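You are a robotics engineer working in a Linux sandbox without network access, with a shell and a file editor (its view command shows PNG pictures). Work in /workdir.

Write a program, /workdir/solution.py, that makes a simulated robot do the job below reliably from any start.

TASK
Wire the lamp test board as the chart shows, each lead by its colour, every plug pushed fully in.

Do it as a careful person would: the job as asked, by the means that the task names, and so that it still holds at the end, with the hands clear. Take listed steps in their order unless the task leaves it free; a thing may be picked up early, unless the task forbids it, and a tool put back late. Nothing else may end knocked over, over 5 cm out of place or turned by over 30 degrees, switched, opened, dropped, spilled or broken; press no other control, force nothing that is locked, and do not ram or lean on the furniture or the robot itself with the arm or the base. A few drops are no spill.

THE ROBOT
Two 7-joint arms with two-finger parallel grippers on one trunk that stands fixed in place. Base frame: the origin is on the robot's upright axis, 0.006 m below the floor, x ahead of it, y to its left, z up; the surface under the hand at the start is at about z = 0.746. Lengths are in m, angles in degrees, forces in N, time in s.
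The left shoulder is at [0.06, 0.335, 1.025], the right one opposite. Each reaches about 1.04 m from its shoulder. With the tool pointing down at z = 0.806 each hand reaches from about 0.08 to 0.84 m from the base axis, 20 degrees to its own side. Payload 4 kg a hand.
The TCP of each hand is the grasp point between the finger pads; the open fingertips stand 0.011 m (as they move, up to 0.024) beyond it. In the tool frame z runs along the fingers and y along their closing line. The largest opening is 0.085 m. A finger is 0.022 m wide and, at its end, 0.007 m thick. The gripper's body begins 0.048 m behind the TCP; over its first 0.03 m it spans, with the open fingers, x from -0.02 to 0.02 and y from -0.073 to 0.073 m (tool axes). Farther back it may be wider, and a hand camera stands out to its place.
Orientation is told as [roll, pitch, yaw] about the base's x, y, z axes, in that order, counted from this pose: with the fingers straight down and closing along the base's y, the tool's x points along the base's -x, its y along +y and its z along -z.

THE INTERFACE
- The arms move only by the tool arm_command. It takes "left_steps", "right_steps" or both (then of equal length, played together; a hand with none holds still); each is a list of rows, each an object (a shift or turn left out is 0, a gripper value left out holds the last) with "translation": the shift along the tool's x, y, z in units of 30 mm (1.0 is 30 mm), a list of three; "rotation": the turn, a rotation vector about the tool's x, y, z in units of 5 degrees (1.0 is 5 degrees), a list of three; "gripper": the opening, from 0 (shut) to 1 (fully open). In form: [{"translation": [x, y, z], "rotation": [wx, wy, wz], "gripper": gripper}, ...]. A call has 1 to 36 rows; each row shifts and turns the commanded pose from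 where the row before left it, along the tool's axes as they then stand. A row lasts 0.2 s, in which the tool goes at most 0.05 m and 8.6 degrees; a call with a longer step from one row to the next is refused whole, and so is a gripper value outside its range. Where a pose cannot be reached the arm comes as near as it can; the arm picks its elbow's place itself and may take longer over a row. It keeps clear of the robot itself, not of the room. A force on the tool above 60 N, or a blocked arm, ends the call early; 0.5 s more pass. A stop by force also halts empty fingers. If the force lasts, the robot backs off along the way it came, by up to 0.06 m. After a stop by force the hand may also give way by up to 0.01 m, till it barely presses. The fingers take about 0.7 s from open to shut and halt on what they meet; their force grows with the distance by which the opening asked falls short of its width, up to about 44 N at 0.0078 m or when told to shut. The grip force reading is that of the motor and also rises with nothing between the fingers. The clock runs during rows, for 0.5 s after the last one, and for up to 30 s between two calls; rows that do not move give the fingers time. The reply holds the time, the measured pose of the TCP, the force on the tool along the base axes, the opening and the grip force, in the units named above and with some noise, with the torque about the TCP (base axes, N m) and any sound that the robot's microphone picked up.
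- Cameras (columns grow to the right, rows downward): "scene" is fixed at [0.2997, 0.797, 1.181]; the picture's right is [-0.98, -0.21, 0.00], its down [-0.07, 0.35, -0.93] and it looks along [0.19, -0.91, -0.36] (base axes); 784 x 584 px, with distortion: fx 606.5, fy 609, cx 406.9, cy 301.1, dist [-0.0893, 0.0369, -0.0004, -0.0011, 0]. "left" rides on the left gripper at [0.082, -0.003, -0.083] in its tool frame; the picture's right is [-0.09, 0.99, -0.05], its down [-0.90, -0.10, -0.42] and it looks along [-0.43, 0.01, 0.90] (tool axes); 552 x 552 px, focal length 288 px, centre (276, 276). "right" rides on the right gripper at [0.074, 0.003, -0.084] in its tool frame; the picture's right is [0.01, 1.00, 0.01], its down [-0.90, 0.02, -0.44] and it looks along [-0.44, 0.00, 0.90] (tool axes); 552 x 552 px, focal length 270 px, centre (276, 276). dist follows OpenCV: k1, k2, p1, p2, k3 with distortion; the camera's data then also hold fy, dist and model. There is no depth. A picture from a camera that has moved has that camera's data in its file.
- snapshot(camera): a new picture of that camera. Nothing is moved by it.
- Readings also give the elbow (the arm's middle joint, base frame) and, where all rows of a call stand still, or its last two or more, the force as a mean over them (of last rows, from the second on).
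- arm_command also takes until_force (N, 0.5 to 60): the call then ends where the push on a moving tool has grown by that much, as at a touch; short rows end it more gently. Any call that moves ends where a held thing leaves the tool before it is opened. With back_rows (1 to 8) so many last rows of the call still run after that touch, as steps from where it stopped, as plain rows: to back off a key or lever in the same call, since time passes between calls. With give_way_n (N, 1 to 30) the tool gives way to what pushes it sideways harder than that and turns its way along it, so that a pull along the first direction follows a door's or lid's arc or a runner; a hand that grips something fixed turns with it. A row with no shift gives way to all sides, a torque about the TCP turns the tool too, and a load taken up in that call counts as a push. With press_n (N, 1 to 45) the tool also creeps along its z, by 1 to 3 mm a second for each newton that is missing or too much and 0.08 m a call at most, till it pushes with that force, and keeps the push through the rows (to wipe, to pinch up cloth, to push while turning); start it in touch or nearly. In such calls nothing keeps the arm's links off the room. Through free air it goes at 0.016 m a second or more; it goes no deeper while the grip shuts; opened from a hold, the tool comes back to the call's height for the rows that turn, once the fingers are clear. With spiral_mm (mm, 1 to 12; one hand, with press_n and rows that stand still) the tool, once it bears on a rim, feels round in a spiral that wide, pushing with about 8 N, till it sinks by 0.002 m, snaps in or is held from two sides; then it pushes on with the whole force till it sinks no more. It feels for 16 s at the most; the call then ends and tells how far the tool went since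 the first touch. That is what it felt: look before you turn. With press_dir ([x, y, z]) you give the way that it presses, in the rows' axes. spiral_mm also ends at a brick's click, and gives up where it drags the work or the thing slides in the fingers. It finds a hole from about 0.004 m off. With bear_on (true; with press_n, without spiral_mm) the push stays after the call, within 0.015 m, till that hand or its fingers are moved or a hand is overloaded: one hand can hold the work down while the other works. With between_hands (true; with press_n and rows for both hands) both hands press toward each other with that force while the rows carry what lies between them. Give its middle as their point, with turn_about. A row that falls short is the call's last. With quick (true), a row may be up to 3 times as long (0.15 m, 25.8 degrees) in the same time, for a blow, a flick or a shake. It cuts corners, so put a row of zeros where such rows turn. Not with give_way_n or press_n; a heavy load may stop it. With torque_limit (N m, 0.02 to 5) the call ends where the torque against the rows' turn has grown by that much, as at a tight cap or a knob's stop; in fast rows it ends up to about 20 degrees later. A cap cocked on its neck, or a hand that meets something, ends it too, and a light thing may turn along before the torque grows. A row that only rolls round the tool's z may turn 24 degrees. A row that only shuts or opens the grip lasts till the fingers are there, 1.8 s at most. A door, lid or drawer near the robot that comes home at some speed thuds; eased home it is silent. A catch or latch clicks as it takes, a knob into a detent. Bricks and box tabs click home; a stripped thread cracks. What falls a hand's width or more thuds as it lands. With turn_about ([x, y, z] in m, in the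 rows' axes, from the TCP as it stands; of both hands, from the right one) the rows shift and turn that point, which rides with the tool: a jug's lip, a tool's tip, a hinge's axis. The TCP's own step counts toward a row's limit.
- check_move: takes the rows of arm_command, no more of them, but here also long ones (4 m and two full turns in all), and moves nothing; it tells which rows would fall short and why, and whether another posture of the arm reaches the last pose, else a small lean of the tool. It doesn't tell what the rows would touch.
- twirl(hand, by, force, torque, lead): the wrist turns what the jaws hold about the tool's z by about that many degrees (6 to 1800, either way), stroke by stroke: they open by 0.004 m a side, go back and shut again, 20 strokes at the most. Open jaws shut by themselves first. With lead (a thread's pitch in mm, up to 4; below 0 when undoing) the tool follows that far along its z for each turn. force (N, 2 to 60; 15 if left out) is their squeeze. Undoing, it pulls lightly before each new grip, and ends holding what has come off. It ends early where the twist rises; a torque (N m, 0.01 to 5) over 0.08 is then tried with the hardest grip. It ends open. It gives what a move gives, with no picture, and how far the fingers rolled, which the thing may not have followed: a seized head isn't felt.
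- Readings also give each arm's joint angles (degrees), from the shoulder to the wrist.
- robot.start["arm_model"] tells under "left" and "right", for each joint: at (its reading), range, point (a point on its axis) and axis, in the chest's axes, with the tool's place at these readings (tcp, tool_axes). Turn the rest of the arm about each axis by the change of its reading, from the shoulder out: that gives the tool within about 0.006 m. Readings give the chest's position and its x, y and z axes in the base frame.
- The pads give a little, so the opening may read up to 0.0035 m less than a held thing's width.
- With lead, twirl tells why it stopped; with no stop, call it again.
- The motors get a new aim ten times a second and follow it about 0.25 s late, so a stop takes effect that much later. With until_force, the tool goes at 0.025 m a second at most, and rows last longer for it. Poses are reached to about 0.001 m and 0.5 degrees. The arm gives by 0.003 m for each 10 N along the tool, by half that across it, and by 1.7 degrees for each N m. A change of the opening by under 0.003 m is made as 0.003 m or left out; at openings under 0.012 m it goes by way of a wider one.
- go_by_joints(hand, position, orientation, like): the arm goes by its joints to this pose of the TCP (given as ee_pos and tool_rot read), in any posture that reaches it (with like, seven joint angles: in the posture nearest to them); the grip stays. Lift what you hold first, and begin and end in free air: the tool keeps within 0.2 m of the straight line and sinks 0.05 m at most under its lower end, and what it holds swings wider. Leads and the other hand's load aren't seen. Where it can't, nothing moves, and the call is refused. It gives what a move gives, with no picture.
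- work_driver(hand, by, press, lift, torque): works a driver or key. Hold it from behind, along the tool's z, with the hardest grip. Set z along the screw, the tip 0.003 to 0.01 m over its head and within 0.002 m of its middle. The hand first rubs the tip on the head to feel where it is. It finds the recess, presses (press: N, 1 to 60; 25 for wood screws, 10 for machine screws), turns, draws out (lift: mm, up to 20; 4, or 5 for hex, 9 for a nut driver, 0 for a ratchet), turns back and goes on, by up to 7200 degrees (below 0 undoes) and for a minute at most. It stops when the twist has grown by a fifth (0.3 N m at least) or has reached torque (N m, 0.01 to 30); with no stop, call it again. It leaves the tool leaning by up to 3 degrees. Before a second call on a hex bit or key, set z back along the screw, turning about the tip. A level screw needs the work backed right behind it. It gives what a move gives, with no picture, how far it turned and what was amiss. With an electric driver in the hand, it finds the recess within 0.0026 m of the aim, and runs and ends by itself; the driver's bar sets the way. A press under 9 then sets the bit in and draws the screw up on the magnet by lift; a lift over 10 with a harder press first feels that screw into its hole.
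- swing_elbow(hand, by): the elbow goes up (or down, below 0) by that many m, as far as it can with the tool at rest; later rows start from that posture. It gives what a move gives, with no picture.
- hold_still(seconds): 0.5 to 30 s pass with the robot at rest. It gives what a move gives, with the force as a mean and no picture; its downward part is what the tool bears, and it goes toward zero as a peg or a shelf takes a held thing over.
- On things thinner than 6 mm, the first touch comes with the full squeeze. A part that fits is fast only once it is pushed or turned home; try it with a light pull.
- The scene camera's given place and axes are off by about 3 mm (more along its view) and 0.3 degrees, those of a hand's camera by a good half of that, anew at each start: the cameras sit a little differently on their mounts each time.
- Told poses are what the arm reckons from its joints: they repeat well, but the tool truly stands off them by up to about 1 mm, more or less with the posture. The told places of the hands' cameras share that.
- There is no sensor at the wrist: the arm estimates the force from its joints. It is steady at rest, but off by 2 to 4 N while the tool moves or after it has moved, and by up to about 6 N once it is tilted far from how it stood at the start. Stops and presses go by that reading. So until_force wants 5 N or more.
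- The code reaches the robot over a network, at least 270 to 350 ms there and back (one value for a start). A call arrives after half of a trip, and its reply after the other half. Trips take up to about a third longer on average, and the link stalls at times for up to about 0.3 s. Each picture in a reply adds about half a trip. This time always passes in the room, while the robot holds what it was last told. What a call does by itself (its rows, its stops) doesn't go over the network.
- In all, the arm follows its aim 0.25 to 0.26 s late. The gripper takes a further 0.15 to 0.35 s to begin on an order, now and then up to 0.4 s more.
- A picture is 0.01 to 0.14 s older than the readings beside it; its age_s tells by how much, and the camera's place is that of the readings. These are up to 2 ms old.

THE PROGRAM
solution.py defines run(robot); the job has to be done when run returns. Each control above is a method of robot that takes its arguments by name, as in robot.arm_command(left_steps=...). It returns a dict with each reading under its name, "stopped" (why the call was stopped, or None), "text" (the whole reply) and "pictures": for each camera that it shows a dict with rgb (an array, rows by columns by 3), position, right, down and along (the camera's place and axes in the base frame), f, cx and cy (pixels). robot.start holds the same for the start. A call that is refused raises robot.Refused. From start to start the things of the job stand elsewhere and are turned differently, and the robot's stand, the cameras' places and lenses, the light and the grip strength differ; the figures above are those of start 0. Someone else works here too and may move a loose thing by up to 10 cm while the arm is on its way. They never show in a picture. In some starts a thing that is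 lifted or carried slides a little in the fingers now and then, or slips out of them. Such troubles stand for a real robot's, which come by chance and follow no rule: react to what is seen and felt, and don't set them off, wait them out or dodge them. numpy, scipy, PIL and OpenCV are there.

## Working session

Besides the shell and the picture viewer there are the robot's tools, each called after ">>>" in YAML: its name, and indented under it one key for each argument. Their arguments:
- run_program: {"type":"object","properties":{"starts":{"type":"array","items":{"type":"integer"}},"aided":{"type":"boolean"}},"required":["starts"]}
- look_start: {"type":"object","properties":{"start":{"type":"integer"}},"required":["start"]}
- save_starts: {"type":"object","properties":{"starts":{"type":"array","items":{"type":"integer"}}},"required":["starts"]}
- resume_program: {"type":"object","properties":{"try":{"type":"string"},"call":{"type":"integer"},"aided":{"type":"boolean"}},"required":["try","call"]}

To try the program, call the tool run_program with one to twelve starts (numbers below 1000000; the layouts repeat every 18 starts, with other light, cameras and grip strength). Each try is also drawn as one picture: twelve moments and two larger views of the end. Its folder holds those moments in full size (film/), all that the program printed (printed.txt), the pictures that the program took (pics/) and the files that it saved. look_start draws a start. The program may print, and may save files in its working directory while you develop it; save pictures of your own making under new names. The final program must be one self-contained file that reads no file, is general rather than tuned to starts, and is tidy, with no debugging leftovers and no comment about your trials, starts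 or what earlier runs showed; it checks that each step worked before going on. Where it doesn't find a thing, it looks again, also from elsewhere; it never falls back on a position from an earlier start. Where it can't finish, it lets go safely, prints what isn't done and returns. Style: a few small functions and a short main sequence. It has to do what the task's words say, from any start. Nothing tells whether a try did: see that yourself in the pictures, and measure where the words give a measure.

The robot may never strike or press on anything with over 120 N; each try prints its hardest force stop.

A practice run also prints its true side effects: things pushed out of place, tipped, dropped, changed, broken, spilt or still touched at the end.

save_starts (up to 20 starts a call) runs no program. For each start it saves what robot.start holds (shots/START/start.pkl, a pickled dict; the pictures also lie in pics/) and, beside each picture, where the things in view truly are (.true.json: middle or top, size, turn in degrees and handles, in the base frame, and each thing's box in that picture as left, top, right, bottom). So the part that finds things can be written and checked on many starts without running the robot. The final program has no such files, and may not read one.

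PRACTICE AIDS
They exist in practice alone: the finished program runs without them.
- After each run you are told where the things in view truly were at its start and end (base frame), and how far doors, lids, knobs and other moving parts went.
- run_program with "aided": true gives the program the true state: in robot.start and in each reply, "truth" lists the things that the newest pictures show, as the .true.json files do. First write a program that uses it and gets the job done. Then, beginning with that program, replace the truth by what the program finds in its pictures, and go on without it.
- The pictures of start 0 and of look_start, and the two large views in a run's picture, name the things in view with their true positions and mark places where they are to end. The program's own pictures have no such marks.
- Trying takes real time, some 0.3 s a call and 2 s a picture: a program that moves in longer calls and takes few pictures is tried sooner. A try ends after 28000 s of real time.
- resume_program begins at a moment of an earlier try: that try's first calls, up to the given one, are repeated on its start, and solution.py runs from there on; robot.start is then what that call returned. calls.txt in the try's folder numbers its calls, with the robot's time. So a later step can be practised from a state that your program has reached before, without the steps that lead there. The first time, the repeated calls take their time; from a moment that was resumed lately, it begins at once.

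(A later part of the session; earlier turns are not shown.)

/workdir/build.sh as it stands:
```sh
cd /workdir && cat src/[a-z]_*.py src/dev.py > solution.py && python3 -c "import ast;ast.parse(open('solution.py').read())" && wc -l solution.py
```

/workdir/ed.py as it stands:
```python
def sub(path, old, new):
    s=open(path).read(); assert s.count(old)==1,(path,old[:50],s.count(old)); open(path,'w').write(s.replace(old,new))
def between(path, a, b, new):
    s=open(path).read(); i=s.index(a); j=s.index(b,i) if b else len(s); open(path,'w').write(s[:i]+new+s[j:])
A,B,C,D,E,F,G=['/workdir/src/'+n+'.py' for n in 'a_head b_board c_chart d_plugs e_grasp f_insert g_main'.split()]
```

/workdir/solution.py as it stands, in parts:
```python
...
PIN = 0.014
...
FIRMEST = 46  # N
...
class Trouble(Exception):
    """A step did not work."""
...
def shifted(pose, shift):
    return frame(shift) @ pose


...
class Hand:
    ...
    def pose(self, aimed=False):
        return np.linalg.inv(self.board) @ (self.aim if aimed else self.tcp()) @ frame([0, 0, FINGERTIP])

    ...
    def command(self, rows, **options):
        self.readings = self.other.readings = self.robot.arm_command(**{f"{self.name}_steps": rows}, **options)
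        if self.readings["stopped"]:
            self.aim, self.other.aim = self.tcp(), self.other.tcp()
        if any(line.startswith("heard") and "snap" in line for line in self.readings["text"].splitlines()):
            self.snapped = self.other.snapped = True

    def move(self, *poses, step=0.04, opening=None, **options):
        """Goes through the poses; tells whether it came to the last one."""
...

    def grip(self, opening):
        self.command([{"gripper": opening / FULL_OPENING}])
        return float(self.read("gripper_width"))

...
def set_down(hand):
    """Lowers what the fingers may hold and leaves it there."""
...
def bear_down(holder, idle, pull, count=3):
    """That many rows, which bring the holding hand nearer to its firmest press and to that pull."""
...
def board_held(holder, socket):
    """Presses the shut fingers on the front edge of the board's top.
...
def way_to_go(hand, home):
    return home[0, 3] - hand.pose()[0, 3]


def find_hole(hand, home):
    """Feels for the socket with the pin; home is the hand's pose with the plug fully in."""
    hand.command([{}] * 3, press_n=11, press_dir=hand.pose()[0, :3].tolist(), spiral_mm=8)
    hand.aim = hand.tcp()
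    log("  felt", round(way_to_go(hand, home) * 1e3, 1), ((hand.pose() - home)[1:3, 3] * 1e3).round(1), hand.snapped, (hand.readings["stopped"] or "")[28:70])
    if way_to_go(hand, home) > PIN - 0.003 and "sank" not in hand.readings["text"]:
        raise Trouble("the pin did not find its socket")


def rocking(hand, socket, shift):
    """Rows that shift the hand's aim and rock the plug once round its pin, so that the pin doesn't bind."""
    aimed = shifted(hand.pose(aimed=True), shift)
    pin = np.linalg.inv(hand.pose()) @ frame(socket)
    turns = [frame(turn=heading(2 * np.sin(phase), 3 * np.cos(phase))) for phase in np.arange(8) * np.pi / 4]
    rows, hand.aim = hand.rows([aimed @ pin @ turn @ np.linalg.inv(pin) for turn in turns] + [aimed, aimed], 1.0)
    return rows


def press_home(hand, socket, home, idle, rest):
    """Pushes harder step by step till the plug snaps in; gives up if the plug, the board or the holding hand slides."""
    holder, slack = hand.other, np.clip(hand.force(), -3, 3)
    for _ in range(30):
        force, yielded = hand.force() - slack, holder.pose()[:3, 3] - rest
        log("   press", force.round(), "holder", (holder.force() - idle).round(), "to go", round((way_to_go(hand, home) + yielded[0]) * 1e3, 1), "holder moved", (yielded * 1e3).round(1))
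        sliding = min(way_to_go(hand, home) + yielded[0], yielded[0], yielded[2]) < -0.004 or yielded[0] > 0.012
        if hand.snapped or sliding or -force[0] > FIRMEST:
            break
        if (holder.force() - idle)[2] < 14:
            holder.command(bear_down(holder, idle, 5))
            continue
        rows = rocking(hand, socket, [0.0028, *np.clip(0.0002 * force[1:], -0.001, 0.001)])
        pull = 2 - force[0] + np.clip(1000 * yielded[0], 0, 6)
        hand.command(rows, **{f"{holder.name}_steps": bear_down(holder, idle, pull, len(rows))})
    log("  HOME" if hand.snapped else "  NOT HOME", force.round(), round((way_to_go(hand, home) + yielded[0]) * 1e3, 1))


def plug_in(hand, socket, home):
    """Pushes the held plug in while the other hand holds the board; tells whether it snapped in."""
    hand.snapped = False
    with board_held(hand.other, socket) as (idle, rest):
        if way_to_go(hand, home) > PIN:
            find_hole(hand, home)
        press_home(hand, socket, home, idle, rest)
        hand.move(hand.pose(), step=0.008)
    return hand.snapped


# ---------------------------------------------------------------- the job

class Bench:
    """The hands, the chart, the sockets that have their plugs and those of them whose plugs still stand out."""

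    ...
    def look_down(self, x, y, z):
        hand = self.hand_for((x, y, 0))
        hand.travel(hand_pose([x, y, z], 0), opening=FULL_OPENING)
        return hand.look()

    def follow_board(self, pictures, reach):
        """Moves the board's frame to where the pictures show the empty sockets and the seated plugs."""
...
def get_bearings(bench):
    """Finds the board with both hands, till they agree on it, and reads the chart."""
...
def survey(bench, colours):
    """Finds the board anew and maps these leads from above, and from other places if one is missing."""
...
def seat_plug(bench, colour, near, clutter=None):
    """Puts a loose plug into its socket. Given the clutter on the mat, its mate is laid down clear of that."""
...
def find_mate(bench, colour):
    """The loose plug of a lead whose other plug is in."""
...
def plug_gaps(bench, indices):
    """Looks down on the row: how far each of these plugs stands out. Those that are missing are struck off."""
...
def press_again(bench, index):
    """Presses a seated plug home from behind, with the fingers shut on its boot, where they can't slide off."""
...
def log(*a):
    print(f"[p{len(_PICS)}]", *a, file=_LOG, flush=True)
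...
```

>>> run_program:
  starts: [45,63,64,66]

```text
start 45: the program ran to its end; ended at 245 s after 112 calls; force stops 0; side effects: none; picture: runs/022_start45/film.png
truly, at the start (base frame, m): red lead middle [0.423, 0.329, 0.744]; red plug middle [0.505, 0.375, 0.747], turned -96.0 degrees; red plug middle [0.526, 0.307, 0.747], turned -94.0 degrees; green lead middle [0.435, 0.255, 0.744]; green plug middle [0.535, 0.24, 0.747], turned -108.0 degrees; green plug middle [0.518, 0.218, 0.747], turned -103.0 degrees; white lead middle [0.405, 0.176, 0.744]; white plug middle [0.502, 0.155, 0.747], turned -114.0 degrees; white plug middle [0.486, 0.131, 0.747], turned -102.0 degrees; yellow lead middle [0.436, 0.098, 0.744]; yellow plug middle [0.535, 0.077, 0.747], turned -131.0 degrees; yellow plug middle [0.505, 0.042, 0.747], turned -131.0 degrees; purple lead middle [0.351, 0.03, 0.744]; purple plug middle [0.445, 0.002, 0.747], turned -119.0 degrees; purple plug middle [0.424, -0.035, 0.747], turned -122.0 degrees; orange lead middle [0.399, -0.066, 0.744]
truly, at the end (base frame, m): red lead middle [0.423, 0.329, 0.744]; red plug middle [0.505, 0.375, 0.747], turned -96.0 degrees; red plug middle [0.526, 0.307, 0.747], turned -94.0 degrees; green lead middle [0.435, 0.255, 0.744]; green plug middle [0.535, 0.24, 0.747], turned -108.0 degrees; green plug middle [0.518, 0.218, 0.747], turned -103.0 degrees; white lead middle [0.405, 0.176, 0.744]; white plug middle [0.502, 0.155, 0.747], turned -114.0 degrees; white plug middle [0.486, 0.131, 0.747], turned -102.0 degrees; yellow lead middle [0.436, 0.098, 0.744]; yellow plug middle [0.535, 0.077, 0.747], turned -131.0 degrees; yellow plug middle [0.505, 0.042, 0.747],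 turned -131.0 degrees; purple lead middle [0.351, 0.03, 0.744]; purple plug middle [0.445, 0.002, 0.747], turned -119.0 degrees; purple plug middle [0.424, -0.035, 0.747], turned -122.0 degrees; orange lead middle [0.458, -0.194, 0.753]
the orange plug did not snap in
{13} {13} {13: np.float64(-0.004560657572687027)}

start 63: the program ran to its end; ended at 349 s after 169 calls; force stops 0; side effects: none; picture: runs/022_start63/film.png
truly, at the start (base frame, m): red lead middle [0.421, 0.329, 0.744]; red plug middle [0.501, 0.37, 0.747], turned -102.0 degrees; red plug middle [0.526, 0.307, 0.747], turned -95.0 degrees; green lead middle [0.435, 0.255, 0.744]; green plug middle [0.535, 0.24, 0.747], turned -108.0 degrees; green plug middle [0.518, 0.218, 0.747], turned -103.0 degrees; white lead middle [0.413, 0.173, 0.744]; white plug middle [0.513, 0.152, 0.747], turned -111.0 degrees; white plug middle [0.49, 0.128, 0.747], turned -101.0 degrees; yellow lead middle [0.436, 0.098, 0.744]; yellow plug middle [0.535, 0.077, 0.747], turned -131.0 degrees; yellow plug middle [0.505, 0.042, 0.747], turned -131.0 degrees; purple lead middle [0.351, 0.03, 0.744]; purple plug middle [0.445, 0.002, 0.747], turned -119.0 degrees; purple plug middle [0.424, -0.035, 0.747], turned -122.0 degrees; orange lead middle [0.399, -0.066, 0.744]
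truly, at the end (base frame, m): red lead middle [0.421, 0.329, 0.744]; red plug middle [0.501, 0.37, 0.747], turned -102.0 degrees; red plug middle [0.526, 0.307, 0.747], turned -95.0 degrees; green lead middle [0.435, 0.255, 0.744]; green plug middle [0.535, 0.24, 0.747], turned -108.0 degrees; green plug middle [0.518, 0.218, 0.747], turned -103.0 degrees; white lead middle [0.413, 0.173, 0.744]; white plug middle [0.513, 0.152, 0.747], turned -111.0 degrees; white plug middle [0.49, 0.128, 0.747], turned -101.0 degrees; yellow lead middle [0.436, 0.098, 0.744]; yellow plug middle [0.535, 0.077, 0.747], turned -131.0 degrees; yellow plug middle [0.505, 0.042, 0.747], turned -131.0 degrees; purple lead middle [0.351, 0.03, 0.744]; purple plug middle [0.445, 0.002, 0.747], turned -119.0 degrees; purple plug middle [0.424, -0.035, 0.747], turned -122.0 degrees; orange lead middle [0.473, -0.173, 0.76]
{12, 13} set() {12: np.float64(0.0018924103661844844), 13: np.float64(0.0015537102222735015)}

start 64: the program ran to its end; ended at 363 s after 165 calls; force stops 0; side effects: none; picture: runs/022_start64/film.png
truly, at the start (base frame, m): red lead middle [0.4, 0.447, 0.736]; red plug middle [0.495, 0.462, 0.739], turned -104.0 degrees; red plug middle [0.495, 0.429, 0.739], turned -82.0 degrees; green lead middle [0.442, 0.344, 0.736]; green plug middle [0.543, 0.357, 0.739], turned -91.0 degrees; green plug middle [0.528, 0.291, 0.739], turned -109.0 degrees; white lead middle [0.412, 0.154, 0.736]; white plug middle [0.481, 0.23, 0.739], turned -58.0 degrees; white plug middle [0.52, 0.151, 0.739], turned -79.0 degrees; yellow lead middle [0.407, 0.083, 0.736]; yellow plug middle [0.496, 0.133, 0.739], turned -73.0 degrees; yellow plug middle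 [0.507, 0.069, 0.739], turned -81.0 degrees; purple lead middle [0.462, -0.022, 0.736]; purple plug middle [0.536, 0.033, 0.739], turned -70.0 degrees; purple plug middle [0.562, 0.005, 0.739], turned -66.0 degrees; orange lead middle [0.467, -0.114, 0.736]
truly, at the end (base frame, m): red lead middle [0.4, 0.447, 0.736]; red plug middle [0.495, 0.462, 0.739], turned -104.0 degrees; red plug middle [0.495, 0.429, 0.739], turned -82.0 degrees; green lead middle [0.442, 0.344, 0.736]; green plug middle [0.543, 0.357, 0.739], turned -91.0 degrees; green plug middle [0.528, 0.291, 0.739], turned -109.0 degrees; white lead middle [0.412, 0.154, 0.736]; white plug middle [0.481, 0.23, 0.739], turned -58.0 degrees; white plug middle [0.52, 0.151, 0.739], turned -79.0 degrees; yellow lead middle [0.407, 0.083, 0.736]; yellow plug middle [0.496, 0.133, 0.739], turned -73.0 degrees; yellow plug middle [0.507, 0.069, 0.739], turned -81.0 degrees; purple lead middle [0.462, -0.023, 0.736]; purple plug middle [0.536, 0.033, 0.739], turned -70.0 degrees; purple plug middle [0.561, 0.005, 0.739], turned -65.0 degrees; orange lead middle [0.568, -0.084, 0.753]
{12, 13} set() {12: np.float64(0.0009522816559706677), 13: np.float64(0.0005985353336197558)}

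start 66: the program ran to its end; ended at 378 s after 169 calls; force stops 0; side effects: none; picture: runs/022_start66/film.png
truly, at the start (base frame, m): red lead middle [0.555, 0.34, 0.742]; red plug middle [0.622, 0.261, 0.746], turned -117.0 degrees; red plug middle [0.601, 0.283, 0.743], turned -114.0 degrees; green lead middle [0.519, 0.14, 0.74]; green plug middle [0.581, 0.22, 0.743], turned -54.0 degrees; green plug middle [0.614, 0.171, 0.743], turned -53.0 degrees; white lead middle [0.528, 0.036, 0.741]; white plug middle [0.605, 0.094, 0.743], turned -67.0 degrees; white plug middle [0.626, 0.06, 0.743], turned -65.0 degrees; yellow lead middle [0.538, -0.003, 0.741]; yellow plug middle [0.631, -0.04, 0.743], turned -122.0 degrees; yellow plug middle [0.615, -0.051, 0.743], turned -106.0 degrees; purple lead middle [0.446, -0.138, 0.741]; purple plug middle [0.535, -0.081, 0.743], turned -78.0 degrees; purple plug middle [0.542, -0.147, 0.743], turned -75.0 degrees; orange lead middle [0.52, -0.152, 0.74]
truly, at the end (base frame, m): red lead middle [0.555, 0.34, 0.742]; red plug middle [0.622, 0.261, 0.746], turned -117.0 degrees; red plug middle [0.601, 0.283, 0.743], turned -114.0 degrees; green lead middle [0.519, 0.14, 0.74]; green plug middle [0.581, 0.22, 0.743], turned -54.0 degrees; green plug middle [0.614, 0.171, 0.743], turned -53.0 degrees; white lead middle [0.528, 0.036, 0.741]; white plug middle [0.605, 0.094, 0.743], turned -67.0 degrees; white plug middle [0.626, 0.06, 0.743], turned -65.0 degrees; yellow lead middle [0.538, -0.003, 0.741]; yellow plug middle [0.631, -0.04, 0.743], turned -122.0 degrees; yellow plug middle [0.615, -0.051, 0.743], turned -106.0 degrees; purple lead middle [0.543, -0.176, 0.74]; purple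 plug middle [0.548, -0.074, 0.743], turned -22.0 degrees; purple plug middle [0.596, -0.097, 0.743], turned -17.0 degrees; orange lead middle [0.564, -0.245, 0.757]
{12, 13} set() {12: np.float64(0.0011780550766412358), 13: np.float64(0.001160717975651546)}
```

```bash
cd /workdir; for s in 45 63 64 66; do echo == $s; grep -E "TROUBLE|HOME|GAPS|press \[|felt|board" runs/022_start$s/log.txt | grep -v "cmd.* 10  " | cut -c1-120 | tr -s ' '; done
```

```text
== 45
[p19] board 14 of 40 [-0.1 0.1 0. ] max 0.3 res [-0.1 -0.1 0.2 -0. -0. -0. 0. -0.1 0.1 0.1 -0.1 0.1 -0. -0
[p24] board 5 of 5 [-1. -0.1 0.2] max 0.7 res [-0.1 -0. 0.1 0.2 -0.2]
[p24] felt 5.3 [-0.3 1.1] False 
[p25] board 6 of 6 [ 4.3 -0.9 0.8] max 7.4 res [-0. 0. 0.2 -0.2 -0.1 0.1]
[p27] GAPS {13: 6.5}
[p27] press [0. 0. 0.] holder [ 2. 1. 28.] to go 8.5 holder moved [0. 0. 0.]
[p27] press [-5. 1. -2.] holder [ 3. 0. 32.] to go 8.4 holder moved [0.2 0.3 0.2]
[p27] press [-10. 0. -1.] holder [ 7. -1. 33.] to go 7.8 holder moved [0.3 0.4 0.2]
[p27] press [-12. 0. -0.] holder [10. -0. 35.] to go 7.4 holder moved [0.7 0.5 0.2]
[p27] press [-16. -1. -0.] holder [13. -1. 34.] to go 6.4 holder moved [0.7 0.7 0.2]
[p27] press [-19. -1. 1.] holder [16. -1. 35.] to go 5.1 holder moved [ 0.8 0.9 -0. ]
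[p27] press [-22. -1. 1.] holder [19. -2. 36.] to go 3.9 holder moved [ 0.7 1.2 -0.1]
[p27] press [-22. -0. 1.] holder [19. 1. 36.] to go 0.6 holder moved [-0.2 1.9 -0.2]
[p27] press [-22. -0. 2.] holder [21. -1. 34.] to go -1.0 holder moved [-0.2 2.1 -0.2]
[p27] press [-22. -1. 2.] holder [19. 1. 35.] to go -5.1 holder moved [-0.8 2.7 -0.2]
[p27] NOT HOME [-22. -1. 2.] -5.1
[p27] TROUBLE the orange plug did not snap in
[p29] GAPS {13: -4.6}
[p30] board 9 of 9 [ 1.8 -0.5 1.4] max 7.3 res [ 0.1 -0.1 0.1 -0. -0.1 0.1 -0. -0.1 0. ]
== 63
[p19] board 14 of 43 [-0.2 -0. -0. ] max 0.4 res [-0. -0. 0. -0.1 -0.1 0.2 0.1 -0.1 -0. -0.1 -0. 0.2 -0.2 0
[p24] board 6 of 6 [-0.4 0. 0.2] max 0.6 res [-0.1 0. -0. 0.2 0.1 -0.2]
[p24] felt 6.7 [0. 0.9] False ): it sank and bears again, or is held fro
[p25] board 7 of 8 [ 0.3 0.2 -0.2] max 0.5 res [ 0. -0.1 -0. -0.1 0.1 0. -0. ]
[p27] GAPS {13: 5.5}
[p27] press [0. 0. 0.] holder [ 3. 1. 27.] to go 8.1 holder moved [0. 0. 0.]
[p27] press [-7. 1. -2.] holder [ 2. 2. 32.] to go 8.1 holder moved [-0.1 0. -0. ]
[p27] press [-11. -1. -1.] holder [ 7. -1. 33.] to go 7.2 holder moved [-0. -0. 0.2]
[p27] press [-15. 0. -2.] holder [12. -3. 33.] to go 6.8 holder moved [ 0. -0.1 0.3]
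[p27] press [-19. -1. -1.] holder [14. -1. 34.] to go 6.0 holder moved [-0.1 -0. 0.3]
[p27] press [-19. 1. 0.] holder [19. -4. 33.] to go 3.9 holder moved [-0. 0.1 0.3]
[p27] press [-20. 1. 1.] holder [19. -1. 33.] to go 1.4 holder moved [-0. 0. 0.3]
[p27] HOME [-20. 1. 1.] 1.4
[p28] board 9 of 10 [-0.3 -0.5 -0.1] max 0.8 res [ 0.1 0.2 0.3 -0.2 -0.3 -0.3 -0.2 -0.6 2.1]
[p33] board 8 of 8 [0.8 0.4 0.1] max 1.1 res [ 0.2 0.1 0. -0.1 -0.2 -0.5 -0.4 1.3]
[p33] felt 7.2 [0. 0.5] False ): it sank and bears again, or is held fro
[p34] board 9 of 10 [-0.4 -0.2 -0.1] max 0.8 res [ 0.1 0.3 -0.1 0.1 -0.2 -0.2 -0.2 -0.7 1. ]
[p36] GAPS {12: 5.9}
[p36] press [0. 0. 0.] holder [ 4. -0. 28.] to go 8.9 holder moved [0. 0. 0.]
[p36] press [-5. 3. -0.] holder [ 1. 3. 33.] to go 8.7 holder moved [-0. -0. 0.]
[p36] press [-9. 1. 0.] holder [ 6. -0. 34.] to go 8.6 holder moved [ 0.2 -0. 0.1]
[p36] press [-12. 2. -0.] holder [10. -2. 34.] to go 8.0 holder moved [ 0.1 -0. 0.1]
[p36] press [-15. 2. 2.] holder [13. -1. 35.] to go 7.3 holder moved [0.1 0. 0.1]
[p36] press [-19. 1. 1.] holder [15. -2. 35.] to go 6.4 holder moved [0.2 0. 0.1]
[p36] press [-20. 2. 2.] holder [19. -3. 34.] to go 4.8 holder moved [0.2 0. 0.2]
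[p36] press [-22. -3. 1.] holder [18. 0. 36.] to go 2.8 holder moved [0.1 0. 0.1]
[p36] HOME [-22. -3. 1.] 2.8
[p39] GAPS {12: 1.9, 13: 1.6}
[p40] board 12 of 13 [-0.1 0.2 0.1] max 0.3 res [ 0.2 0.2 0. -0. -0.2 -0. -0. -0.4 -0.3 -0.2 3.8 -0.2]
== 64
[p19] board 14 of 36 [-0.1 0.1 0. ] max 0.2 res [ 0.1 0. -0.1 -0. -0.1 0.1 -0. 0.1 -0.2 -0.1 -0.1 -0. 0.1 0
[p24] board 5 of 5 [-0.3 -0.1 0.1] max 0.2 res [ 0. -0.1 0.1 0.1 -0.1]
[p24] felt 6.4 [1. 0.8] False ): it sank and bears again, or is held fro
[p25] board 6 of 6 [ 0.3 0.1 -0.1] max 0.3 res [ 0. 0. -0.1 0. -0. 0. ]
[p27] GAPS {13: 6.2}
[p27] press [0. 0. 0.] holder [ 6. 1. 28.] to go 9.1 holder moved [0. 0. 0.]
[p27] press [-5. 1. -2.] holder [ 2. 2. 32.] to go 9.1 holder moved [-0. 0.1 -0.1]
[p27] press [-9. 1. 1.] holder [ 4. 0. 34.] to go 8.4 holder moved [-0. 0.2 0.2]
[p27] press [-15. -0. 1.] holder [10. -1. 34.] to go 7.9 holder moved [-0. 0.3 0.3]
[p27] press [-18. 0. 3.] holder [13. -2. 33.] to go 7.3 holder moved [-0. 0.3 0.3]
[p27] press [-17. -0. 1.] holder [18. -4. 33.] to go 4.2 holder moved [0. 0.3 0.3]
[p27] HOME [-17. -0. 1.] 4.2
[p28] board 8 of 9 [-0.4 -0.3 -0.1] max 0.8 res [ 0.2 0.1 -0. 0. -0.3 -0.2 -0.4 0.7]
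[p33] board 6 of 6 [ 0.9 0.2 -0.2] max 0.9 res [ 0.3 -0. -0.1 -0.1 -0.9 0.6]
[p33] felt 3.9 [0.8 0.2] False 
[p34] board 7 of 8 [-0.5 0.2 0.2] max 0.6 res [ 0.2 0. -0.1 -0.1 -0.1 -0.2 0.2]
[p36] GAPS {12: 4.1}
[p36] press [0. 0. 0.] holder [ 3. 2. 31.] to go 7.0 holder moved [0. 0. 0.]
[p36] press [-3. -0. -1.] holder [ 2. 1. 33.] to go 7.0 holder moved [0. 0. 0.1]
[p36] press [-7. -1. 0.] holder [ 4. 1. 34.] to go 6.3 holder moved [0.1 0. 0.1]
[p36] press [-9. -2. -0.] holder [10. -3. 34.] to go 4.3 holder moved [ 0.2 -0. 0.2]
[p36] HOME [-9. -2. -0.] 4.3
[p39] GAPS {12: 1.0, 13: 0.6}
[p40] board 8 of 8 [-0. -0.1 -0.1] max 0.5 res [ 0.2 0.1 -0.1 -0.2 -0.3 -0.3 0.4 0.1]
== 66
[p19] board 14 of 40 [ 0.1 0.1 -0. ] max 0.1 res [-0.4 0.1 -0. 0. 0.3 0.2 -0. -0.1 -0. 0. 0. 0.1 0. -0
[p24] board 7 of 7 [ 0.1 -0.1 -0. ] max 0.1 res [ 0. 0.1 -0.1 0.1 -0.3 0.2 0. ]
[p24] felt 7.0 [-0.3 1.5] False ): it sank and bears again, or is held fro
[p25] board 8 of 9 [-0.1 -0. 0.1] max 0.2 res [-0. 0. -0.1 0. 0.1 0. 0. -0.1]
[p27] GAPS {12: 6.7}
[p27] press [0. 0. 0.] holder [ 2. 0. 25.] to go 9.5 holder moved [0. 0. 0.]
[p27] press [-6. -2. 1.] holder [ 0. 1. 30.] to go 9.3 holder moved [0.1 0. 0.1]
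[p27] press [-8. -1. 0.] holder [ 6. -2. 32.] to go 8.0 holder moved [-0.4 -0.1 0. ]
[p27] press [-12. -2. 2.] holder [ 9. -2. 32.] to go 7.5 holder moved [-0.4 0. 0.1]
[p27] press [-16. -1. 2.] holder [13. -3. 30.] to go 7.0 holder moved [-0.4 -0. 0.1]
[p27] press [-19. -1. 2.] holder [16. -3. 28.] to go 6.3 holder moved [-0.4 0. 0.1]
[p27] press [-21. -2. 3.] holder [16. -2. 28.] to go 4.3 holder moved [-0.3 0.1 0. ]
[p27] press [-24. -1. 3.] holder [18. -2. 27.] to go 2.8 holder moved [-0.4 0.1 0. ]
[p27] HOME [-24. -1. 3.] 2.8
[p28] board 9 of 10 [-0.4 0.3 -0. ] max 0.6 res [ 0.1 0. -0.1 -0.1 -0.1 -0.2 -0.2 1.3 -0.4]
[p33] board 6 of 6 [ 0.4 -0.6 -0.2] max 0.7 res [ 0.1 -0. -0.2 -0.4 1.4 -0.4]
[p33] felt 6.4 [-0.2 1.2] False 
[p34] board 7 of 7 [0.5 0.3 0.1] max 0.8 res [ 0.1 0.1 0. -0.2 -0.3 -0.3 0.5]
[p36] GAPS {13: 5.7}
[p36] press [0. 0. 0.] holder [ 3. 1. 25.] to go 8.6 holder moved [0. 0. 0.]
[p36] press [-6. 1. -1.] holder [ 1. 0. 30.] to go 8.3 holder moved [-0.1 -0. 0. ]
[p36] press [-10. 1. 0.] holder [ 5. -1. 32.] to go 7.6 holder moved [-0. -0.1 -0.1]
[p36] press [-15. 0. 0.] holder [10. -3. 32.] to go 7.2 holder moved [-0.1 -0.1 -0.1]
[p36] press [-20. -1. 1.] holder [14. -4. 30.] to go 6.3 holder moved [-0. -0. -0.1]
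[p36] press [-24. -1. 4.] holder [15. -3. 29.] to go 5.4 holder moved [ 0. -0.1 -0.1]
[p36] press [-21. -1. 1.] holder [18. -3. 28.] to go 2.9 holder moved [ 0. -0. -0.1]
[p36] HOME [-21. -1. 1.] 2.9
[p39] GAPS {12: 1.2, 13: 1.2}
[p40] board 11 of 11 [-0.8 0. 0.1] max 1.0 res [ 0.3 0.2 0. 0. -0.2 -0.2 -0.4 -0.3 -0.8 0.5 0.8]
```

```bash
cd /workdir && grep -E "^\[p24\]" runs/022_start45/log.txt | sed 's/q \[[^]]*\]//' | cut -c1-260 | tr -s ' '; grep -E "^\[p33\]" runs/022_start64/log.txt | sed 's/q \[[^]]*\]//' | cut -c1-260 | tr -s ' ' | tail -9;  grep -E "^\[p54\]" runs/020_start46/log.txt | sed 's/q \[[^]]*\]//' | cut -c1-260 | tr -s ' ' | tail -16
```

```text
[p24] held 0.83 [ -47.5 -278.5 94.2 0. 2.8 0. ] d [-0.6 0.1 -0.9 0. 2.9 0. ]
[p24] unmoved 0.024 [-0.5 0.1 -0.7]
[p24] board 5 of 5 [-1. -0.1 0.2] max 0.7 res [-0.1 -0. 0.1 0.2 -0.2]
[p24] cmd 131.4 r 5 {'until_force': 12} [ -35.8 -259.2 35.1] [ 0.2 -15.9 -6.8] F [-0. 1. 1.] w 0.0112 
[p24] cmd 136.3 l 15 [ -16.2 -148.1 199.2] [-45.1 -0.3 18.4] F [1. 2. 2.] w 0.0 
[p24] cmd 138.9 l 9 [ 6.6 -199.8 87.9] [-45.1 -0.2 18.4] F [1. 2. 1.] w 0.0 
[p24] cmd 140.4 l 3 [ 7.1 -199. 78.8] [-45.2 0.1 18.4] F [0. 4. 6.] w 0.0 
[p24] cmd 141.8 l 3 [ 7. -199. 78.9] [-46. -0.1 18.4] F [-1. 6. 20.] w 0.0 
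[p24] cmd 143.3 l 3 [ 7. -198.9 79.1] [-46.7 -0.5 18.4] F [ 5. 4. 28.] w 0.0 
[p24] cmd 161.1 r 3 {'press_n': 11, 'spiral_mm': 8} [ -22.3 -258.9 36.4] [ -0.1 -12.5 -6.1] F [ -7. -1. -11.] w 0.0112 ['the right tool went since the first touch: [0.0063, -0.0012, 0.0018]']
[p24] felt 5.3 [-0.3 1.1] False 
[p24] cmd 162.1 r 1 [ -22.3 -258.9 36.4] [ -0.1 -12.5 -6.2] F [ -7. -1. -11.] w 0.0112 
[p24] cmd 165.7 l 10 [ -17.7 -148.9 199.5] [-45. 0.1 18.3] F [2. 2. 1.] w 0.0 
[p24] cmd 168.0 r 1 [ -16.2 -259. 36.7] [ -0.1 -12.8 -6.3] F [-1. 0. 1.] w 0.0224 
[p24] cmd 169.6 r 4 [ -24.9 -256.9 104.9] [ 0.2 -14.2 -6.4] F [-0. -1. 1.] w 0.0224 
[p24] park 173.3 l [ -74 55 -113 99 63 94 125] [0.141 0.66 1.273] 
[p24] cmd 175.2 r 3 [ -60.4 -258. 199.4] [ 0. 0. -6.5] F [-2. 0. 2.] w 0.0853 
[p33] cmd 267.7 l 3 [ 5.4 -171.7 83.1] [-47.1 -1.1 31.2] F [ 7. 0. 30.] w 0.0 
[p33] cmd 286.1 r 3 {'press_n': 11, 'spiral_mm': 8} [ -22.7 -229.5 40.5] [ 4.2 -13.8 4.8] F [-1. 3. 2.] w 0.012 ['the right tool went since the first touch: [0.0035, -0.0013, 0.001]']
[p33] felt 3.9 [0.8 0.2] False 
[p33] cmd 287.2 r 1 [ -22.7 -229.5 40.5] [ 4.2 -13.8 4.8] F [-2. 3. 2.] w 0.012 
[p33] cmd 290.1 l 9 [ -19.7 -119.9 199.2] [-45.2 0. 31.3] F [1. 0. 2.] w 0.0 
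[p33] cmd 291.9 r 1 [ -22.6 -229.5 40.6] [ 4.2 -13.8 4.8] F [1. 1. 1.] w 0.0224 
[p33] cmd 293.8 r 5 [ -35.5 -237. 97.7] [ 3.7 -13.9 4.5] F [0. 1. 1.] w 0.0224 
[p33] park 297.4 l [ -74 54 -113 98 63 94 125] [0.1429 0.6589 1.2739] 
[p33] cmd 299.3 r 3 [ -58.7 -231. 199.2] [-0.2 0. 6. ] F [ 2. -0. 2.] w 0.0851 
[p54] cmd 541.0 l 3 [ 5.3 -87.3 82.6] [-46.3 -0.7 31.3] F [-3. 2. 27.] w 0.0 
[p54] cmd 559.1 r 3 {'press_n': 11, 'spiral_mm': 8} [ -28. -146.2 39.2] [ -2.1 -24.6 7.8] F [ -3. 7. -13.] w 0.0122 ['the right tool went since the first touch: [0.0051, 0.0008, 0.0013]']
[p54] felt 3.9 [-0.4 1. ] False 
[p54] press [ -0. 4. -10.] holder [-2. 2. 27.] to go 3.9 holder moved 0.0
[p54] cmd 561.9 r 10 [ -27.6 -146.3 38.5] [ -2.4 -24.1 8. ] F [ -9. 2. -11.] w 0.0122 
[p54] press [-6. -1. -8.] holder [ 2. -0. 31.] to go 3.5 holder moved -0.1
[p54] cmd 564.7 r 10 [ -26.3 -146.4 38.2] [ -2.3 -24.2 7.8] F [-12. 2. -10.] w 0.0122 ['heard: snap']
[p54] press [-9. -1. -7.] holder [ 5. -0. 33.] to go 2.2 holder moved -0.0
[p54] HOME [-9. -1. -7.] 2.2
[p54] cmd 565.8 r 1 [ -26.2 -146.4 38.3] [ -2.5 -24.1 8. ] F [ -4. 4. -13.] w 0.0122 
[p54] cmd 568.6 l 10 [-19.3 -35.8 198.1] [-45.2 0. 31.8] F [-1. -0. -2.] w 0.0 
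[p54] cmd 570.4 r 1 [ -26.2 -146.4 38.3] [ -2.5 -24.2 7.9] F [-1. -2. -2.] w 0.0224 
[p54] cmd 572.3 r 5 [ -45. -149.4 102.1] [ -3.1 -25.7 7.2] F [ 0. -2. -2.] w 0.0224 
[p54] cmd 573.9 r 4 [ -70.6 -149.4 219.7] [ -3. -25.7 7.2] F [ 0. -2. -3.] w 0.0224 
[p54] park 578.6 r [ -74 54 -112 98 63 94 125] [ 0.1409 -0.6589 1.2751] 
[p54] cmd 581.3 l 8 [ -59.5 -146.2 199.4] [ 0.1 -0.3 6.4] F [ 1. 3. -1.] w 0.0848 
```

```bash
cd /workdir && cat > p5.py <<'E'
from ed import *
between(F,'def find_hole','def rocking','''def find_hole(hand, home):
    """Feels round for the socket with the pin; home is the hand's pose with the plug fully in."""
    hand.command([{}] * 3, press_n=11, press_dir=hand.pose()[0, :3].tolist(), spiral_mm=8)
    sank = "sank" in hand.readings["text"]
    log("  felt", round(way_to_go(hand, home) * 1e3, 1), ((hand.pose() - home)[1:3, 3] * 1e3).round(1), hand.snapped, (hand.readings["stopped"] or "")[28:70])
    if not hand.readings["stopped"]:
        # The spiral has left the arm's aim unknown; a stop by touch sets it to where the hand is.
        hand.move(shifted(hand.pose(aimed=True), [0.015, 0, 0]), step=0.002, until_force=5)
    if way_to_go(hand, home) > PIN - 0.003 and not sank:
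        raise Trouble("the pin did not find its socket")


''')
between(F,'def press_home',None,'''def press_home(hand, socket, home, idle, rest):
    """Pushes harder step by step till the plug snaps in; gives up if the plug, the board or the holding hand slides."""
    holder, slack, searched = hand.other, np.clip(hand.force(), -3, 3), False
    if way_to_go(hand, home) > PIN:
        hand.push_to(shifted(home, [0.004 - PIN, 0, 0]))
    for _ in range(30):
        force, yielded = hand.force() - slack, holder.pose()[:3, 3] - rest
        ahead = way_to_go(hand, home) + yielded[0]
        log("   press", force.round(), "holder", (holder.force() - idle).round(), "to go", round(ahead * 1e3, 1), "holder moved", (yielded * 1e3).round(1))
        if hand.snapped or -force[0] > FIRMEST or min(ahead, yielded[0], yielded[2]) < -0.004 or yielded[0] > 0.012:
            break
        if (holder.force() - idle)[2] < 14:
            holder.command(bear_down(holder, idle, 5))
        elif ahead > PIN - 0.003 and -force[0] > 7 and not searched:
            find_hole(hand, home)
            searched = True
        else:
            rows = rocking(hand, socket, [0.0028, *np.clip(0.0002 * force[1:], -0.001, 0.001)])
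            pull = 2 - force[0] + np.clip(1000 * yielded[0], 0, 6)
            hand.command(rows, **{f"{holder.name}_steps": bear_down(holder, idle, pull, len(rows))})
    log("  HOME" if hand.snapped else "  NOT HOME", force.round(), round(ahead * 1e3, 1))


def plug_in(hand, socket, home):
    """Pushes the held plug in while the other hand holds the board; tells whether it snapped in."""
    hand.snapped = False
    with board_held(hand.other, socket) as (idle, rest):
        press_home(hand, socket, home, idle, rest)
        hand.push_to(hand.pose())
    return hand.snapped


''')
sub(A,'''    def grip(self''','''    def push_to(self, pose):
        """Aims at the pose, whatever holds the hand back."""
        rows, self.aim = self.rows([pose], 0.005)
        self.command(rows)

    def grip(self''')
E
python3 p5.py && sh build.sh && cat > m5.py <<'E'
def run(robot):
    bench = Bench(robot)
    get_bearings(bench)
    try:
        leads, covered = survey(bench, ["orange"])
        seat_plug(bench, "orange", leads["orange"].plugs, covered & ~leads["orange"].cells)
        for i in list(bench.proud): press_again(bench, i)
        seat_plug(bench, "orange", find_mate(bench, "orange"))
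        for i in list(bench.proud): press_again(bench, i)
    except Trouble as t:
        log("TROUBLE", t); print(t)
        for hand in bench.hands: set_down(hand)
    bench.follow_board([bench.look_down(-0.06, -0.15, 0.2)], 0.03)
    print(bench.done, bench.proud, plug_gaps(bench, list(bench.done)))
E
cat m5.py >> solution.py
```

```text
1292 solution.py
```

>>> run_program:
  starts: [45,67,68]

```text
start 45: the program ran to its end; ended at 341 s after 162 calls; force stops 0; side effects: none; picture: runs/023_start45/film.png
truly, at the start (base frame, m): red lead middle [0.423, 0.329, 0.744]; red plug middle [0.505, 0.375, 0.747], turned -96.0 degrees; red plug middle [0.526, 0.307, 0.747], turned -94.0 degrees; green lead middle [0.435, 0.255, 0.744]; green plug middle [0.535, 0.24, 0.747], turned -108.0 degrees; green plug middle [0.518, 0.218, 0.747], turned -103.0 degrees; white lead middle [0.405, 0.176, 0.744]; white plug middle [0.502, 0.155, 0.747], turned -114.0 degrees; white plug middle [0.486, 0.131, 0.747], turned -102.0 degrees; yellow lead middle [0.436, 0.098, 0.744]; yellow plug middle [0.535, 0.077, 0.747], turned -131.0 degrees; yellow plug middle [0.505, 0.042, 0.747], turned -131.0 degrees; purple lead middle [0.351, 0.03, 0.744]; purple plug middle [0.445, 0.002, 0.747], turned -119.0 degrees; purple plug middle [0.424, -0.035, 0.747], turned -122.0 degrees; orange lead middle [0.399, -0.066, 0.744]
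truly, at the end (base frame, m): red lead middle [0.423, 0.329, 0.744]; red plug middle [0.505, 0.375, 0.747], turned -96.0 degrees; red plug middle [0.526, 0.307, 0.747], turned -94.0 degrees; green lead middle [0.435, 0.255, 0.744]; green plug middle [0.535, 0.24, 0.747], turned -108.0 degrees; green plug middle [0.518, 0.218, 0.747], turned -103.0 degrees; white lead middle [0.405, 0.176, 0.744]; white plug middle [0.502, 0.155, 0.747], turned -114.0 degrees; white plug middle [0.486, 0.131, 0.747], turned -102.0 degrees; yellow lead middle [0.436, 0.098, 0.744]; yellow plug middle [0.535, 0.077, 0.747], turned -131.0 degrees; yellow plug middle [0.505, 0.042, 0.747], turned -131.0 degrees; purple lead middle [0.351, 0.03, 0.744]; purple plug middle [0.445, 0.002, 0.747], turned -119.0 degrees; purple plug middle [0.424, -0.035, 0.747], turned -122.0 degrees; orange lead middle [0.486, -0.18, 0.76]
{12, 13} set() {12: np.float64(0.0001335304570733286), 13: np.float64(0.0005398139280885696)}

start 67: the program ran to its end; ended at 204 s after 105 calls; force stops 0; side effects: none; picture: runs/023_start67/film.png
truly, at the start (base frame, m): red lead middle [0.355, 0.314, 0.735]; red plug middle [0.453, 0.255, 0.738], turned -133.0 degrees; red plug middle [0.356, 0.213, 0.738], turned -157.0 degrees; green lead middle [0.355, 0.127, 0.735]; green plug middle [0.456, 0.081, 0.739], turned -129.0 degrees; green plug middle [0.378, 0.032, 0.738], turned -134.0 degrees; white lead middle [0.427, 0.086, 0.736]; white plug middle [0.515, 0.082, 0.738], turned -109.0 degrees; white plug middle [0.521, 0.049, 0.738], turned -96.0 degrees; yellow lead middle [0.405, -0.027, 0.735]; yellow plug middle [0.523, -0.057, 0.738], turned -109.0 degrees; yellow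 plug middle [0.434, -0.108, 0.738], turned -134.0 degrees; purple lead middle [0.407, -0.188, 0.735]; purple plug middle [0.485, -0.128, 0.738], turned -66.0 degrees; purple plug middle [0.504, -0.17, 0.738], turned -66.0 degrees; orange lead middle [0.37, -0.258, 0.735]
truly, at the end (base frame, m): red lead middle [0.355, 0.314, 0.735]; red plug middle [0.453, 0.255, 0.738], turned -133.0 degrees; red plug middle [0.356, 0.213, 0.738], turned -157.0 degrees; green lead middle [0.355, 0.127, 0.735]; green plug middle [0.456, 0.081, 0.739], turned -129.0 degrees; green plug middle [0.378, 0.032, 0.738], turned -134.0 degrees; white lead middle [0.427, 0.086, 0.736]; white plug middle [0.515, 0.082, 0.738], turned -109.0 degrees; white plug middle [0.521, 0.049, 0.738], turned -96.0 degrees; yellow lead middle [0.405, -0.027, 0.735]; yellow plug middle [0.523, -0.057, 0.738], turned -109.0 degrees; yellow plug middle [0.434, -0.108, 0.738], turned -134.0 degrees; purple lead middle [0.407, -0.188, 0.735]; purple plug middle [0.485, -0.128, 0.738], turned -66.0 degrees; purple plug middle [0.504, -0.17, 0.738], turned -66.0 degrees; orange lead middle [0.463, -0.208, 0.746]
the fingers did not shut on the orange plug alone
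{12} set() {12: np.float64(0.0020935573020514197)}

start 68: the program ran to its end; ended at 288 s after 133 calls; force stops 0; side effects: none; picture: runs/023_start68/film.png
truly, at the start (base frame, m): red lead middle [0.419, 0.499, 0.734]; red plug middle [0.521, 0.525, 0.738], turned -89.0 degrees; red plug middle [0.505, 0.464, 0.738], turned -78.0 degrees; green lead middle [0.457, 0.391, 0.734]; green plug middle [0.536, 0.44, 0.738], turned -70.0 degrees; green plug middle [0.554, 0.4, 0.738], turned -98.0 degrees; white lead middle [0.454, 0.266, 0.734]; white plug middle [0.52, 0.312, 0.738], turned -72.0 degrees; white plug middle [0.548, 0.314, 0.738], turned -49.0 degrees; yellow lead middle [0.422, 0.14, 0.734]; yellow plug middle [0.527, 0.178, 0.738], turned -77.0 degrees; yellow plug middle [0.493, 0.155, 0.738], turned -54.0 degrees; purple lead middle [0.524, 0.101, 0.737]; purple plug middle [0.625, 0.102, 0.738], turned -126.0 degrees; purple plug middle [0.593, 0.04, 0.738], turned -78.0 degrees; orange lead middle [0.412, 0.047, 0.734]
truly, at the end (base frame, m): red lead middle [0.419, 0.499, 0.734]; red plug middle [0.521, 0.525, 0.738], turned -89.0 degrees; red plug middle [0.505, 0.464, 0.738], turned -78.0 degrees; green lead middle [0.457, 0.391, 0.734]; green plug middle [0.536, 0.44, 0.738], turned -70.0 degrees; green plug middle [0.554, 0.4, 0.738], turned -98.0 degrees; white lead middle [0.454, 0.266, 0.734]; white plug middle [0.52, 0.312, 0.738], turned -72.0 degrees; white plug middle [0.548, 0.314, 0.738], turned -49.0 degrees; yellow lead middle [0.422, 0.14, 0.734]; yellow plug middle [0.527, 0.178, 0.738], turned -77.0 degrees; yellow plug middle [0.493, 0.155, 0.738], turned -54.0 degrees; purple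 lead middle [0.524, 0.102, 0.737]; purple plug middle [0.625, 0.102, 0.738], turned -126.0 degrees; purple plug middle [0.593, 0.04, 0.738], turned -79.0 degrees; orange lead middle [0.563, -0.064, 0.751]
{12, 13} set() {12: np.float64(0.0009336768540575743), 13: np.float64(0.0009047086922651468)}
```

```bash
cd /workdir; for s in 45 67 68; do echo == $s; grep -E "TROUBLE|HOME|GAPS|press \[|felt|board" runs/023_start$s/log.txt | sed 's/ res .*//; s/holder moved/hm/' | cut -c1-120 | tr -s ' '; done; grep -A4 HOME runs/023_start45/log.txt | sed 's/q \[[^]]*\]//' | cut -c1-200 | tr -s ' '
```

```text
== 45
[p19] board 14 of 42 [-0. 0. 0.] max 0.1
[p24] board 5 of 5 [-0. -0.4 0. ] max 0.4
[p24] press [-1. 0. -0.] holder [ 3. 2. 29.] to go 11.3 hm [0. 0. 0.]
[p24] press [-4. -0. 1.] holder [ 2. 1. 32.] to go 9.7 hm [0. 0. 0.1]
[p24] press [-8. -0. 1.] holder [ 5. -1. 33.] to go 8.5 hm [ 0.1 -0.1 -0.1]
[p24] press [-9. -0. -1.] holder [ 8. -1. 35.] to go 6.5 hm [ 0.1 -0.1 0. ]
[p24] press [-12. -0. 2.] holder [11. -2. 34.] to go 6.0 hm [0.3 0. 0. ]
[p24] press [-14. -1. 3.] holder [12. -1. 35.] to go 5.1 hm [0.7 0.1 0. ]
[p24] press [-15. 0. 4.] holder [15. -1. 36.] to go 4.1 hm [1.2 0.2 0.2]
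[p24] press [-19. -1. 1.] holder [18. -2. 35.] to go 2.7 hm [1.4 0.6 0.2]
[p24] press [-19. -1. 3.] holder [20. -1. 34.] to go 1.0 hm [ 1.4 1.1 -0. ]
[p24] press [-20. -1. 3.] holder [19. 0. 34.] to go -1.3 hm [ 1.5 1.5 -0. ]
[p24] press [-21. -1. 2.] holder [20. -0. 32.] to go -3.7 hm [1.2 1.7 0.1]
[p24] press [-20. -1. 0.] holder [20. 0. 33.] to go -6.1 hm [1.5 2. 0. ]
[p24] NOT HOME [-20. -1. 0.] -6.1
[p25] board 6 of 7 [ 2.3 -0.6 1.4] max 7.8
[p27] GAPS {13: 2.1}
[p27] press [0. 0. 0.] holder [ 3. 2. 27.] to go 5.2 hm [0. 0. 0.]
[p27] press [-5. -1. 1.] holder [ 2. 1. 32.] to go 5.4 hm [0.4 0. 0. ]
[p27] press [-9. -1. 3.] holder [ 6. 0. 32.] to go 5.1 hm [ 0.7 0.2 -0. ]
[p27] press [-15. 0. 2.] holder [11. -2. 34.] to go 4.9 hm [0.9 0.5 0. ]
[p27] press [-18. -1. 2.] holder [14. -3. 34.] to go 3.5 hm [0.6 0.8 0.2]
[p27] HOME [-18. -1. 2.] 3.5
[p28] board 5 of 6 [0.4 0. 0.1] max 0.7
[p29] board 11 of 12 [-0.4 0.3 0. ] max 0.4
[p34] board 7 of 7 [ 0.3 -0.4 -0. ] max 0.4
[p34] press [-1. 2. -0.] holder [ 4. -0. 26.] to go 11.4 hm [0. 0. 0.]
[p34] press [-3. 1. -1.] holder [ 2. 3. 32.] to go 9.7 hm [ 0.2 -0. 0.1]
[p34] press [-6. -1. 1.] holder [ 4. 0. 34.] to go 8.2 hm [0.3 0. 0.2]
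[p34] press [-7. 1. 2.] holder [ 7. -1. 34.] to go 6.7 hm [ 0.4 -0. 0.1]
[p34] press [-10. 0. 3.] holder [ 9. -1. 36.] to go 6.0 hm [0.7 0.2 0.1]
[p34] press [-11. 0. 0.] holder [11. -1. 36.] to go 5.1 hm [1.3 0.3 0.2]
[p34] press [-16. -1. 4.] holder [16. -3. 35.] to go 4.2 hm [1.6 0.3 0.3]
[p34] press [-17. -0. 3.] holder [17. -1. 34.] to go 3.3 hm [2. 0.6 0.3]
[p34] press [-21. -2. 3.] holder [19. -1. 33.] to go 1.8 hm [2.3 0.7 0.3]
[p34] press [-21. -1. 2.] holder [20. -1. 31.] to go -0.6 hm [2.1 1. 0.3]
[p34] press [-21. -2. 2.] holder [20. -0. 31.] to go -2.6 hm [ 2.4 1.3 -0. ]
[p34] HOME [-21. -2. 2.] -2.6
[p35] board 10 of 10 [ 1.1 -0. 0.9] max 5.2
[p38] GAPS {12: 0.1, 13: 0.5}
== 67
[p19] board 14 of 39 [-0.1 -0.2 0. ] max 0.2
[p24] board 5 of 5 [0.2 0.4 0.1] max 0.6
[p24] press [-4. -1. 1.] holder [ 4. 2. 29.] to go 12.6 hm [0. 0. 0.]
[p24] press [-1. -0. 0.] holder [ 4. 1. 32.] to go 9.0 hm [ 0.1 0. -0. ]
[p24] press [-5. -2. 2.] holder [ 3. 1. 35.] to go 8.0 hm [ 0. -0. 0.]
[p24] press [-8. -2. 1.] holder [ 5. -0. 34.] to go 7.0 hm [-0.1 -0. 0.2]
[p24] press [-12. -0. 3.] holder [ 9. -2. 34.] to go 6.1 hm [-0.1 -0. 0.2]
[p24] press [-12. 0. -0.] holder [10. -1. 35.] to go 3.7 hm [-0.1 -0. 0.2]
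[p24] press [-15. -1. 3.] holder [13. -2. 35.] to go 2.3 hm [-0.1 -0. 0.3]
[p24] HOME [-15. -1. 3.] 2.3
[p25] board 8 of 8 [-0.2 0. -0.1] max 0.7
[p29] TROUBLE the fingers did not shut on the orange plug alone
[p30] board 10 of 10 [ 0.2 -0.5 -0. ] max 0.5
[p32] GAPS {12: 2.1}
== 68
[p19] board 14 of 39 [ 0.2 -0.1 0. ] max 0.3
[p24] board 5 of 5 [-0.4 -0. 0.1] max 0.2
[p24] press [-1. 1. -1.] holder [ 1. 2. 28.] to go 11.5 hm [0. 0. 0.]
[p24] press [-5. -0. -0.] holder [ 4. -0. 32.] to go 9.8 hm [0. 0.1 0.1]
[p24] press [-7. -0. -1.] holder [ 5. 0. 33.] to go 8.6 hm [-0. 0.1 0.1]
[p24] press [-10. -2. 0.] holder [ 7. -0. 35.] to go 7.0 hm [-0. 0.2 0.1]
[p24] press [-15. -2. 4.] holder [11. -2. 34.] to go 6.1 hm [-0.1 0.1 0.2]
[p24] press [-17. -1. 4.] holder [13. -1. 35.] to go 5.4 hm [-0. 0.2 0.2]
[p24] press [-22. -2. 4.] holder [18. -3. 35.] to go 4.8 hm [0. 0.2 0.2]
[p24] press [-21. -1. 2.] holder [18. -0. 35.] to go 2.7 hm [-0. 0.2 0.1]
[p24] press [-24. -2. 4.] holder [22. -3. 33.] to go 0.7 hm [0. 0.2 0.1]
[p24] HOME [-24. -2. 4.] 0.7
[p25] board 7 of 7 [ 0.7 0. -0.4] max 1.0
[p30] board 7 of 7 [-0. 0.2 0.2] max 0.8
[p30] press [-2. 0. -1.] holder [ 2. 1. 29.] to go 11.0 hm [-0.2 0. 0. ]
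[p30] press [-3. 1. -0.] holder [ 3. 0. 32.] to go 9.5 hm [-0.1 0.1 0. ]
[p30] press [-7. 0. -0.] holder [ 4. 1. 35.] to go 7.9 hm [-0.1 0.1 0.1]
[p30] press [-9. -0. 2.] holder [ 9. -3. 33.] to go 6.4 hm [-0.1 0. 0.1]
[p30] press [-13. -1. 5.] holder [ 8. -1. 36.] to go 5.9 hm [-0.1 0.1 0.1]
[p30] press [-18. -1. 5.] holder [13. -2. 35.] to go 5.2 hm [-0.1 0.1 0.1]
[p30] press [-21. -0. 5.] holder [17. -3. 34.] to go 4.6 hm [-0.1 0.2 0.1]
[p30] press [-25. -2. 6.] holder [18. -0. 36.] to go 4.6 hm [0.2 0.3 0.1]
[p30] press [-24. -2. 3.] holder [21. -2. 35.] to go 2.4 hm [0.2 0.3 0.1]
[p30] press [-27. -2. 3.] holder [23. -2. 36.] to go 0.9 hm [0.3 0.3 0.1]
[p30] HOME [-27. -2. 3.] 0.9
[p31] board 9 of 9 [ 0.1 -0.6 -0.2] max 0.8
[p34] GAPS {12: 0.9, 13: 0.9}
[p24] NOT HOME [-20. -1. 0.] -6.1
[p24] cmd 181.3 r 3 [ -12.1 -259.4 35. ] [ -0.5 -14.1 -6.3] F [-7. -1. 1.] w 0.0116 
[p24] cmd 183.9 l 9 [ -18.6 -149.1 198.4] [-45. -0.1 18.3] F [1. 1. 1.] w 0.0 
[p24] cmd 185.5 r 1 [ -8.6 -259.1 35.6] [ -0.3 -14.4 -6.3] F [0. 0. 1.] w 0.0224 
[p24] cmd 187.5 r 5 [ -24.1 -259.2 94.6] [ -0.3 -14.5 -6.4] F [-0. -1. 1.] w 0.0224 
--
[p27] HOME [-18. -1. 2.] 3.5
[p27] cmd 232.0 r 2 [ -41.4 -258.3 29.9] [ -0.3 -15.2 -5.2] F [-5. -0. 1.] w 0.0068 
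[p27] cmd 235.6 l 10 [ -20.1 -150.4 198.1] [-45. 0.3 19.2] F [0. 2. 1.] w 0.0 
[p27] cmd 237.0 r 1 [ -39.5 -258.7 30. ] [ -0.3 -15.2 -5.2] F [-3. -0. 1.] w 0.022 
[p27] cmd 238.7 r 4 [ -55.1 -258.9 87.8] [ -0.3 -15.3 -5.2] F [-2. 0. 0.] w 0.022 
--
[p34] HOME [-21. -2. 2.] -2.6
[p34] cmd 321.7 r 3 [ -14.7 -218.7 34.8] [ 0.1 -14.4 -5.2] F [-7. -1. 1.] w 0.0112 
[p34] cmd 325.1 l 9 [ -18.5 -110.6 199.1] [-45.2 0.1 19.5] F [1. 2. 1.] w 0.0 
[p34] cmd 326.5 r 1 [ -11.7 -219.5 34.6] [ 0.1 -14.4 -5.3] F [-3. -0. 2.] w 0.0224 
[p34] cmd 328.4 r 5 [ -26.9 -220.3 92.5] [ 0.1 -14.4 -5.3] F [-2. -0. 2.] w 0.0224 
```

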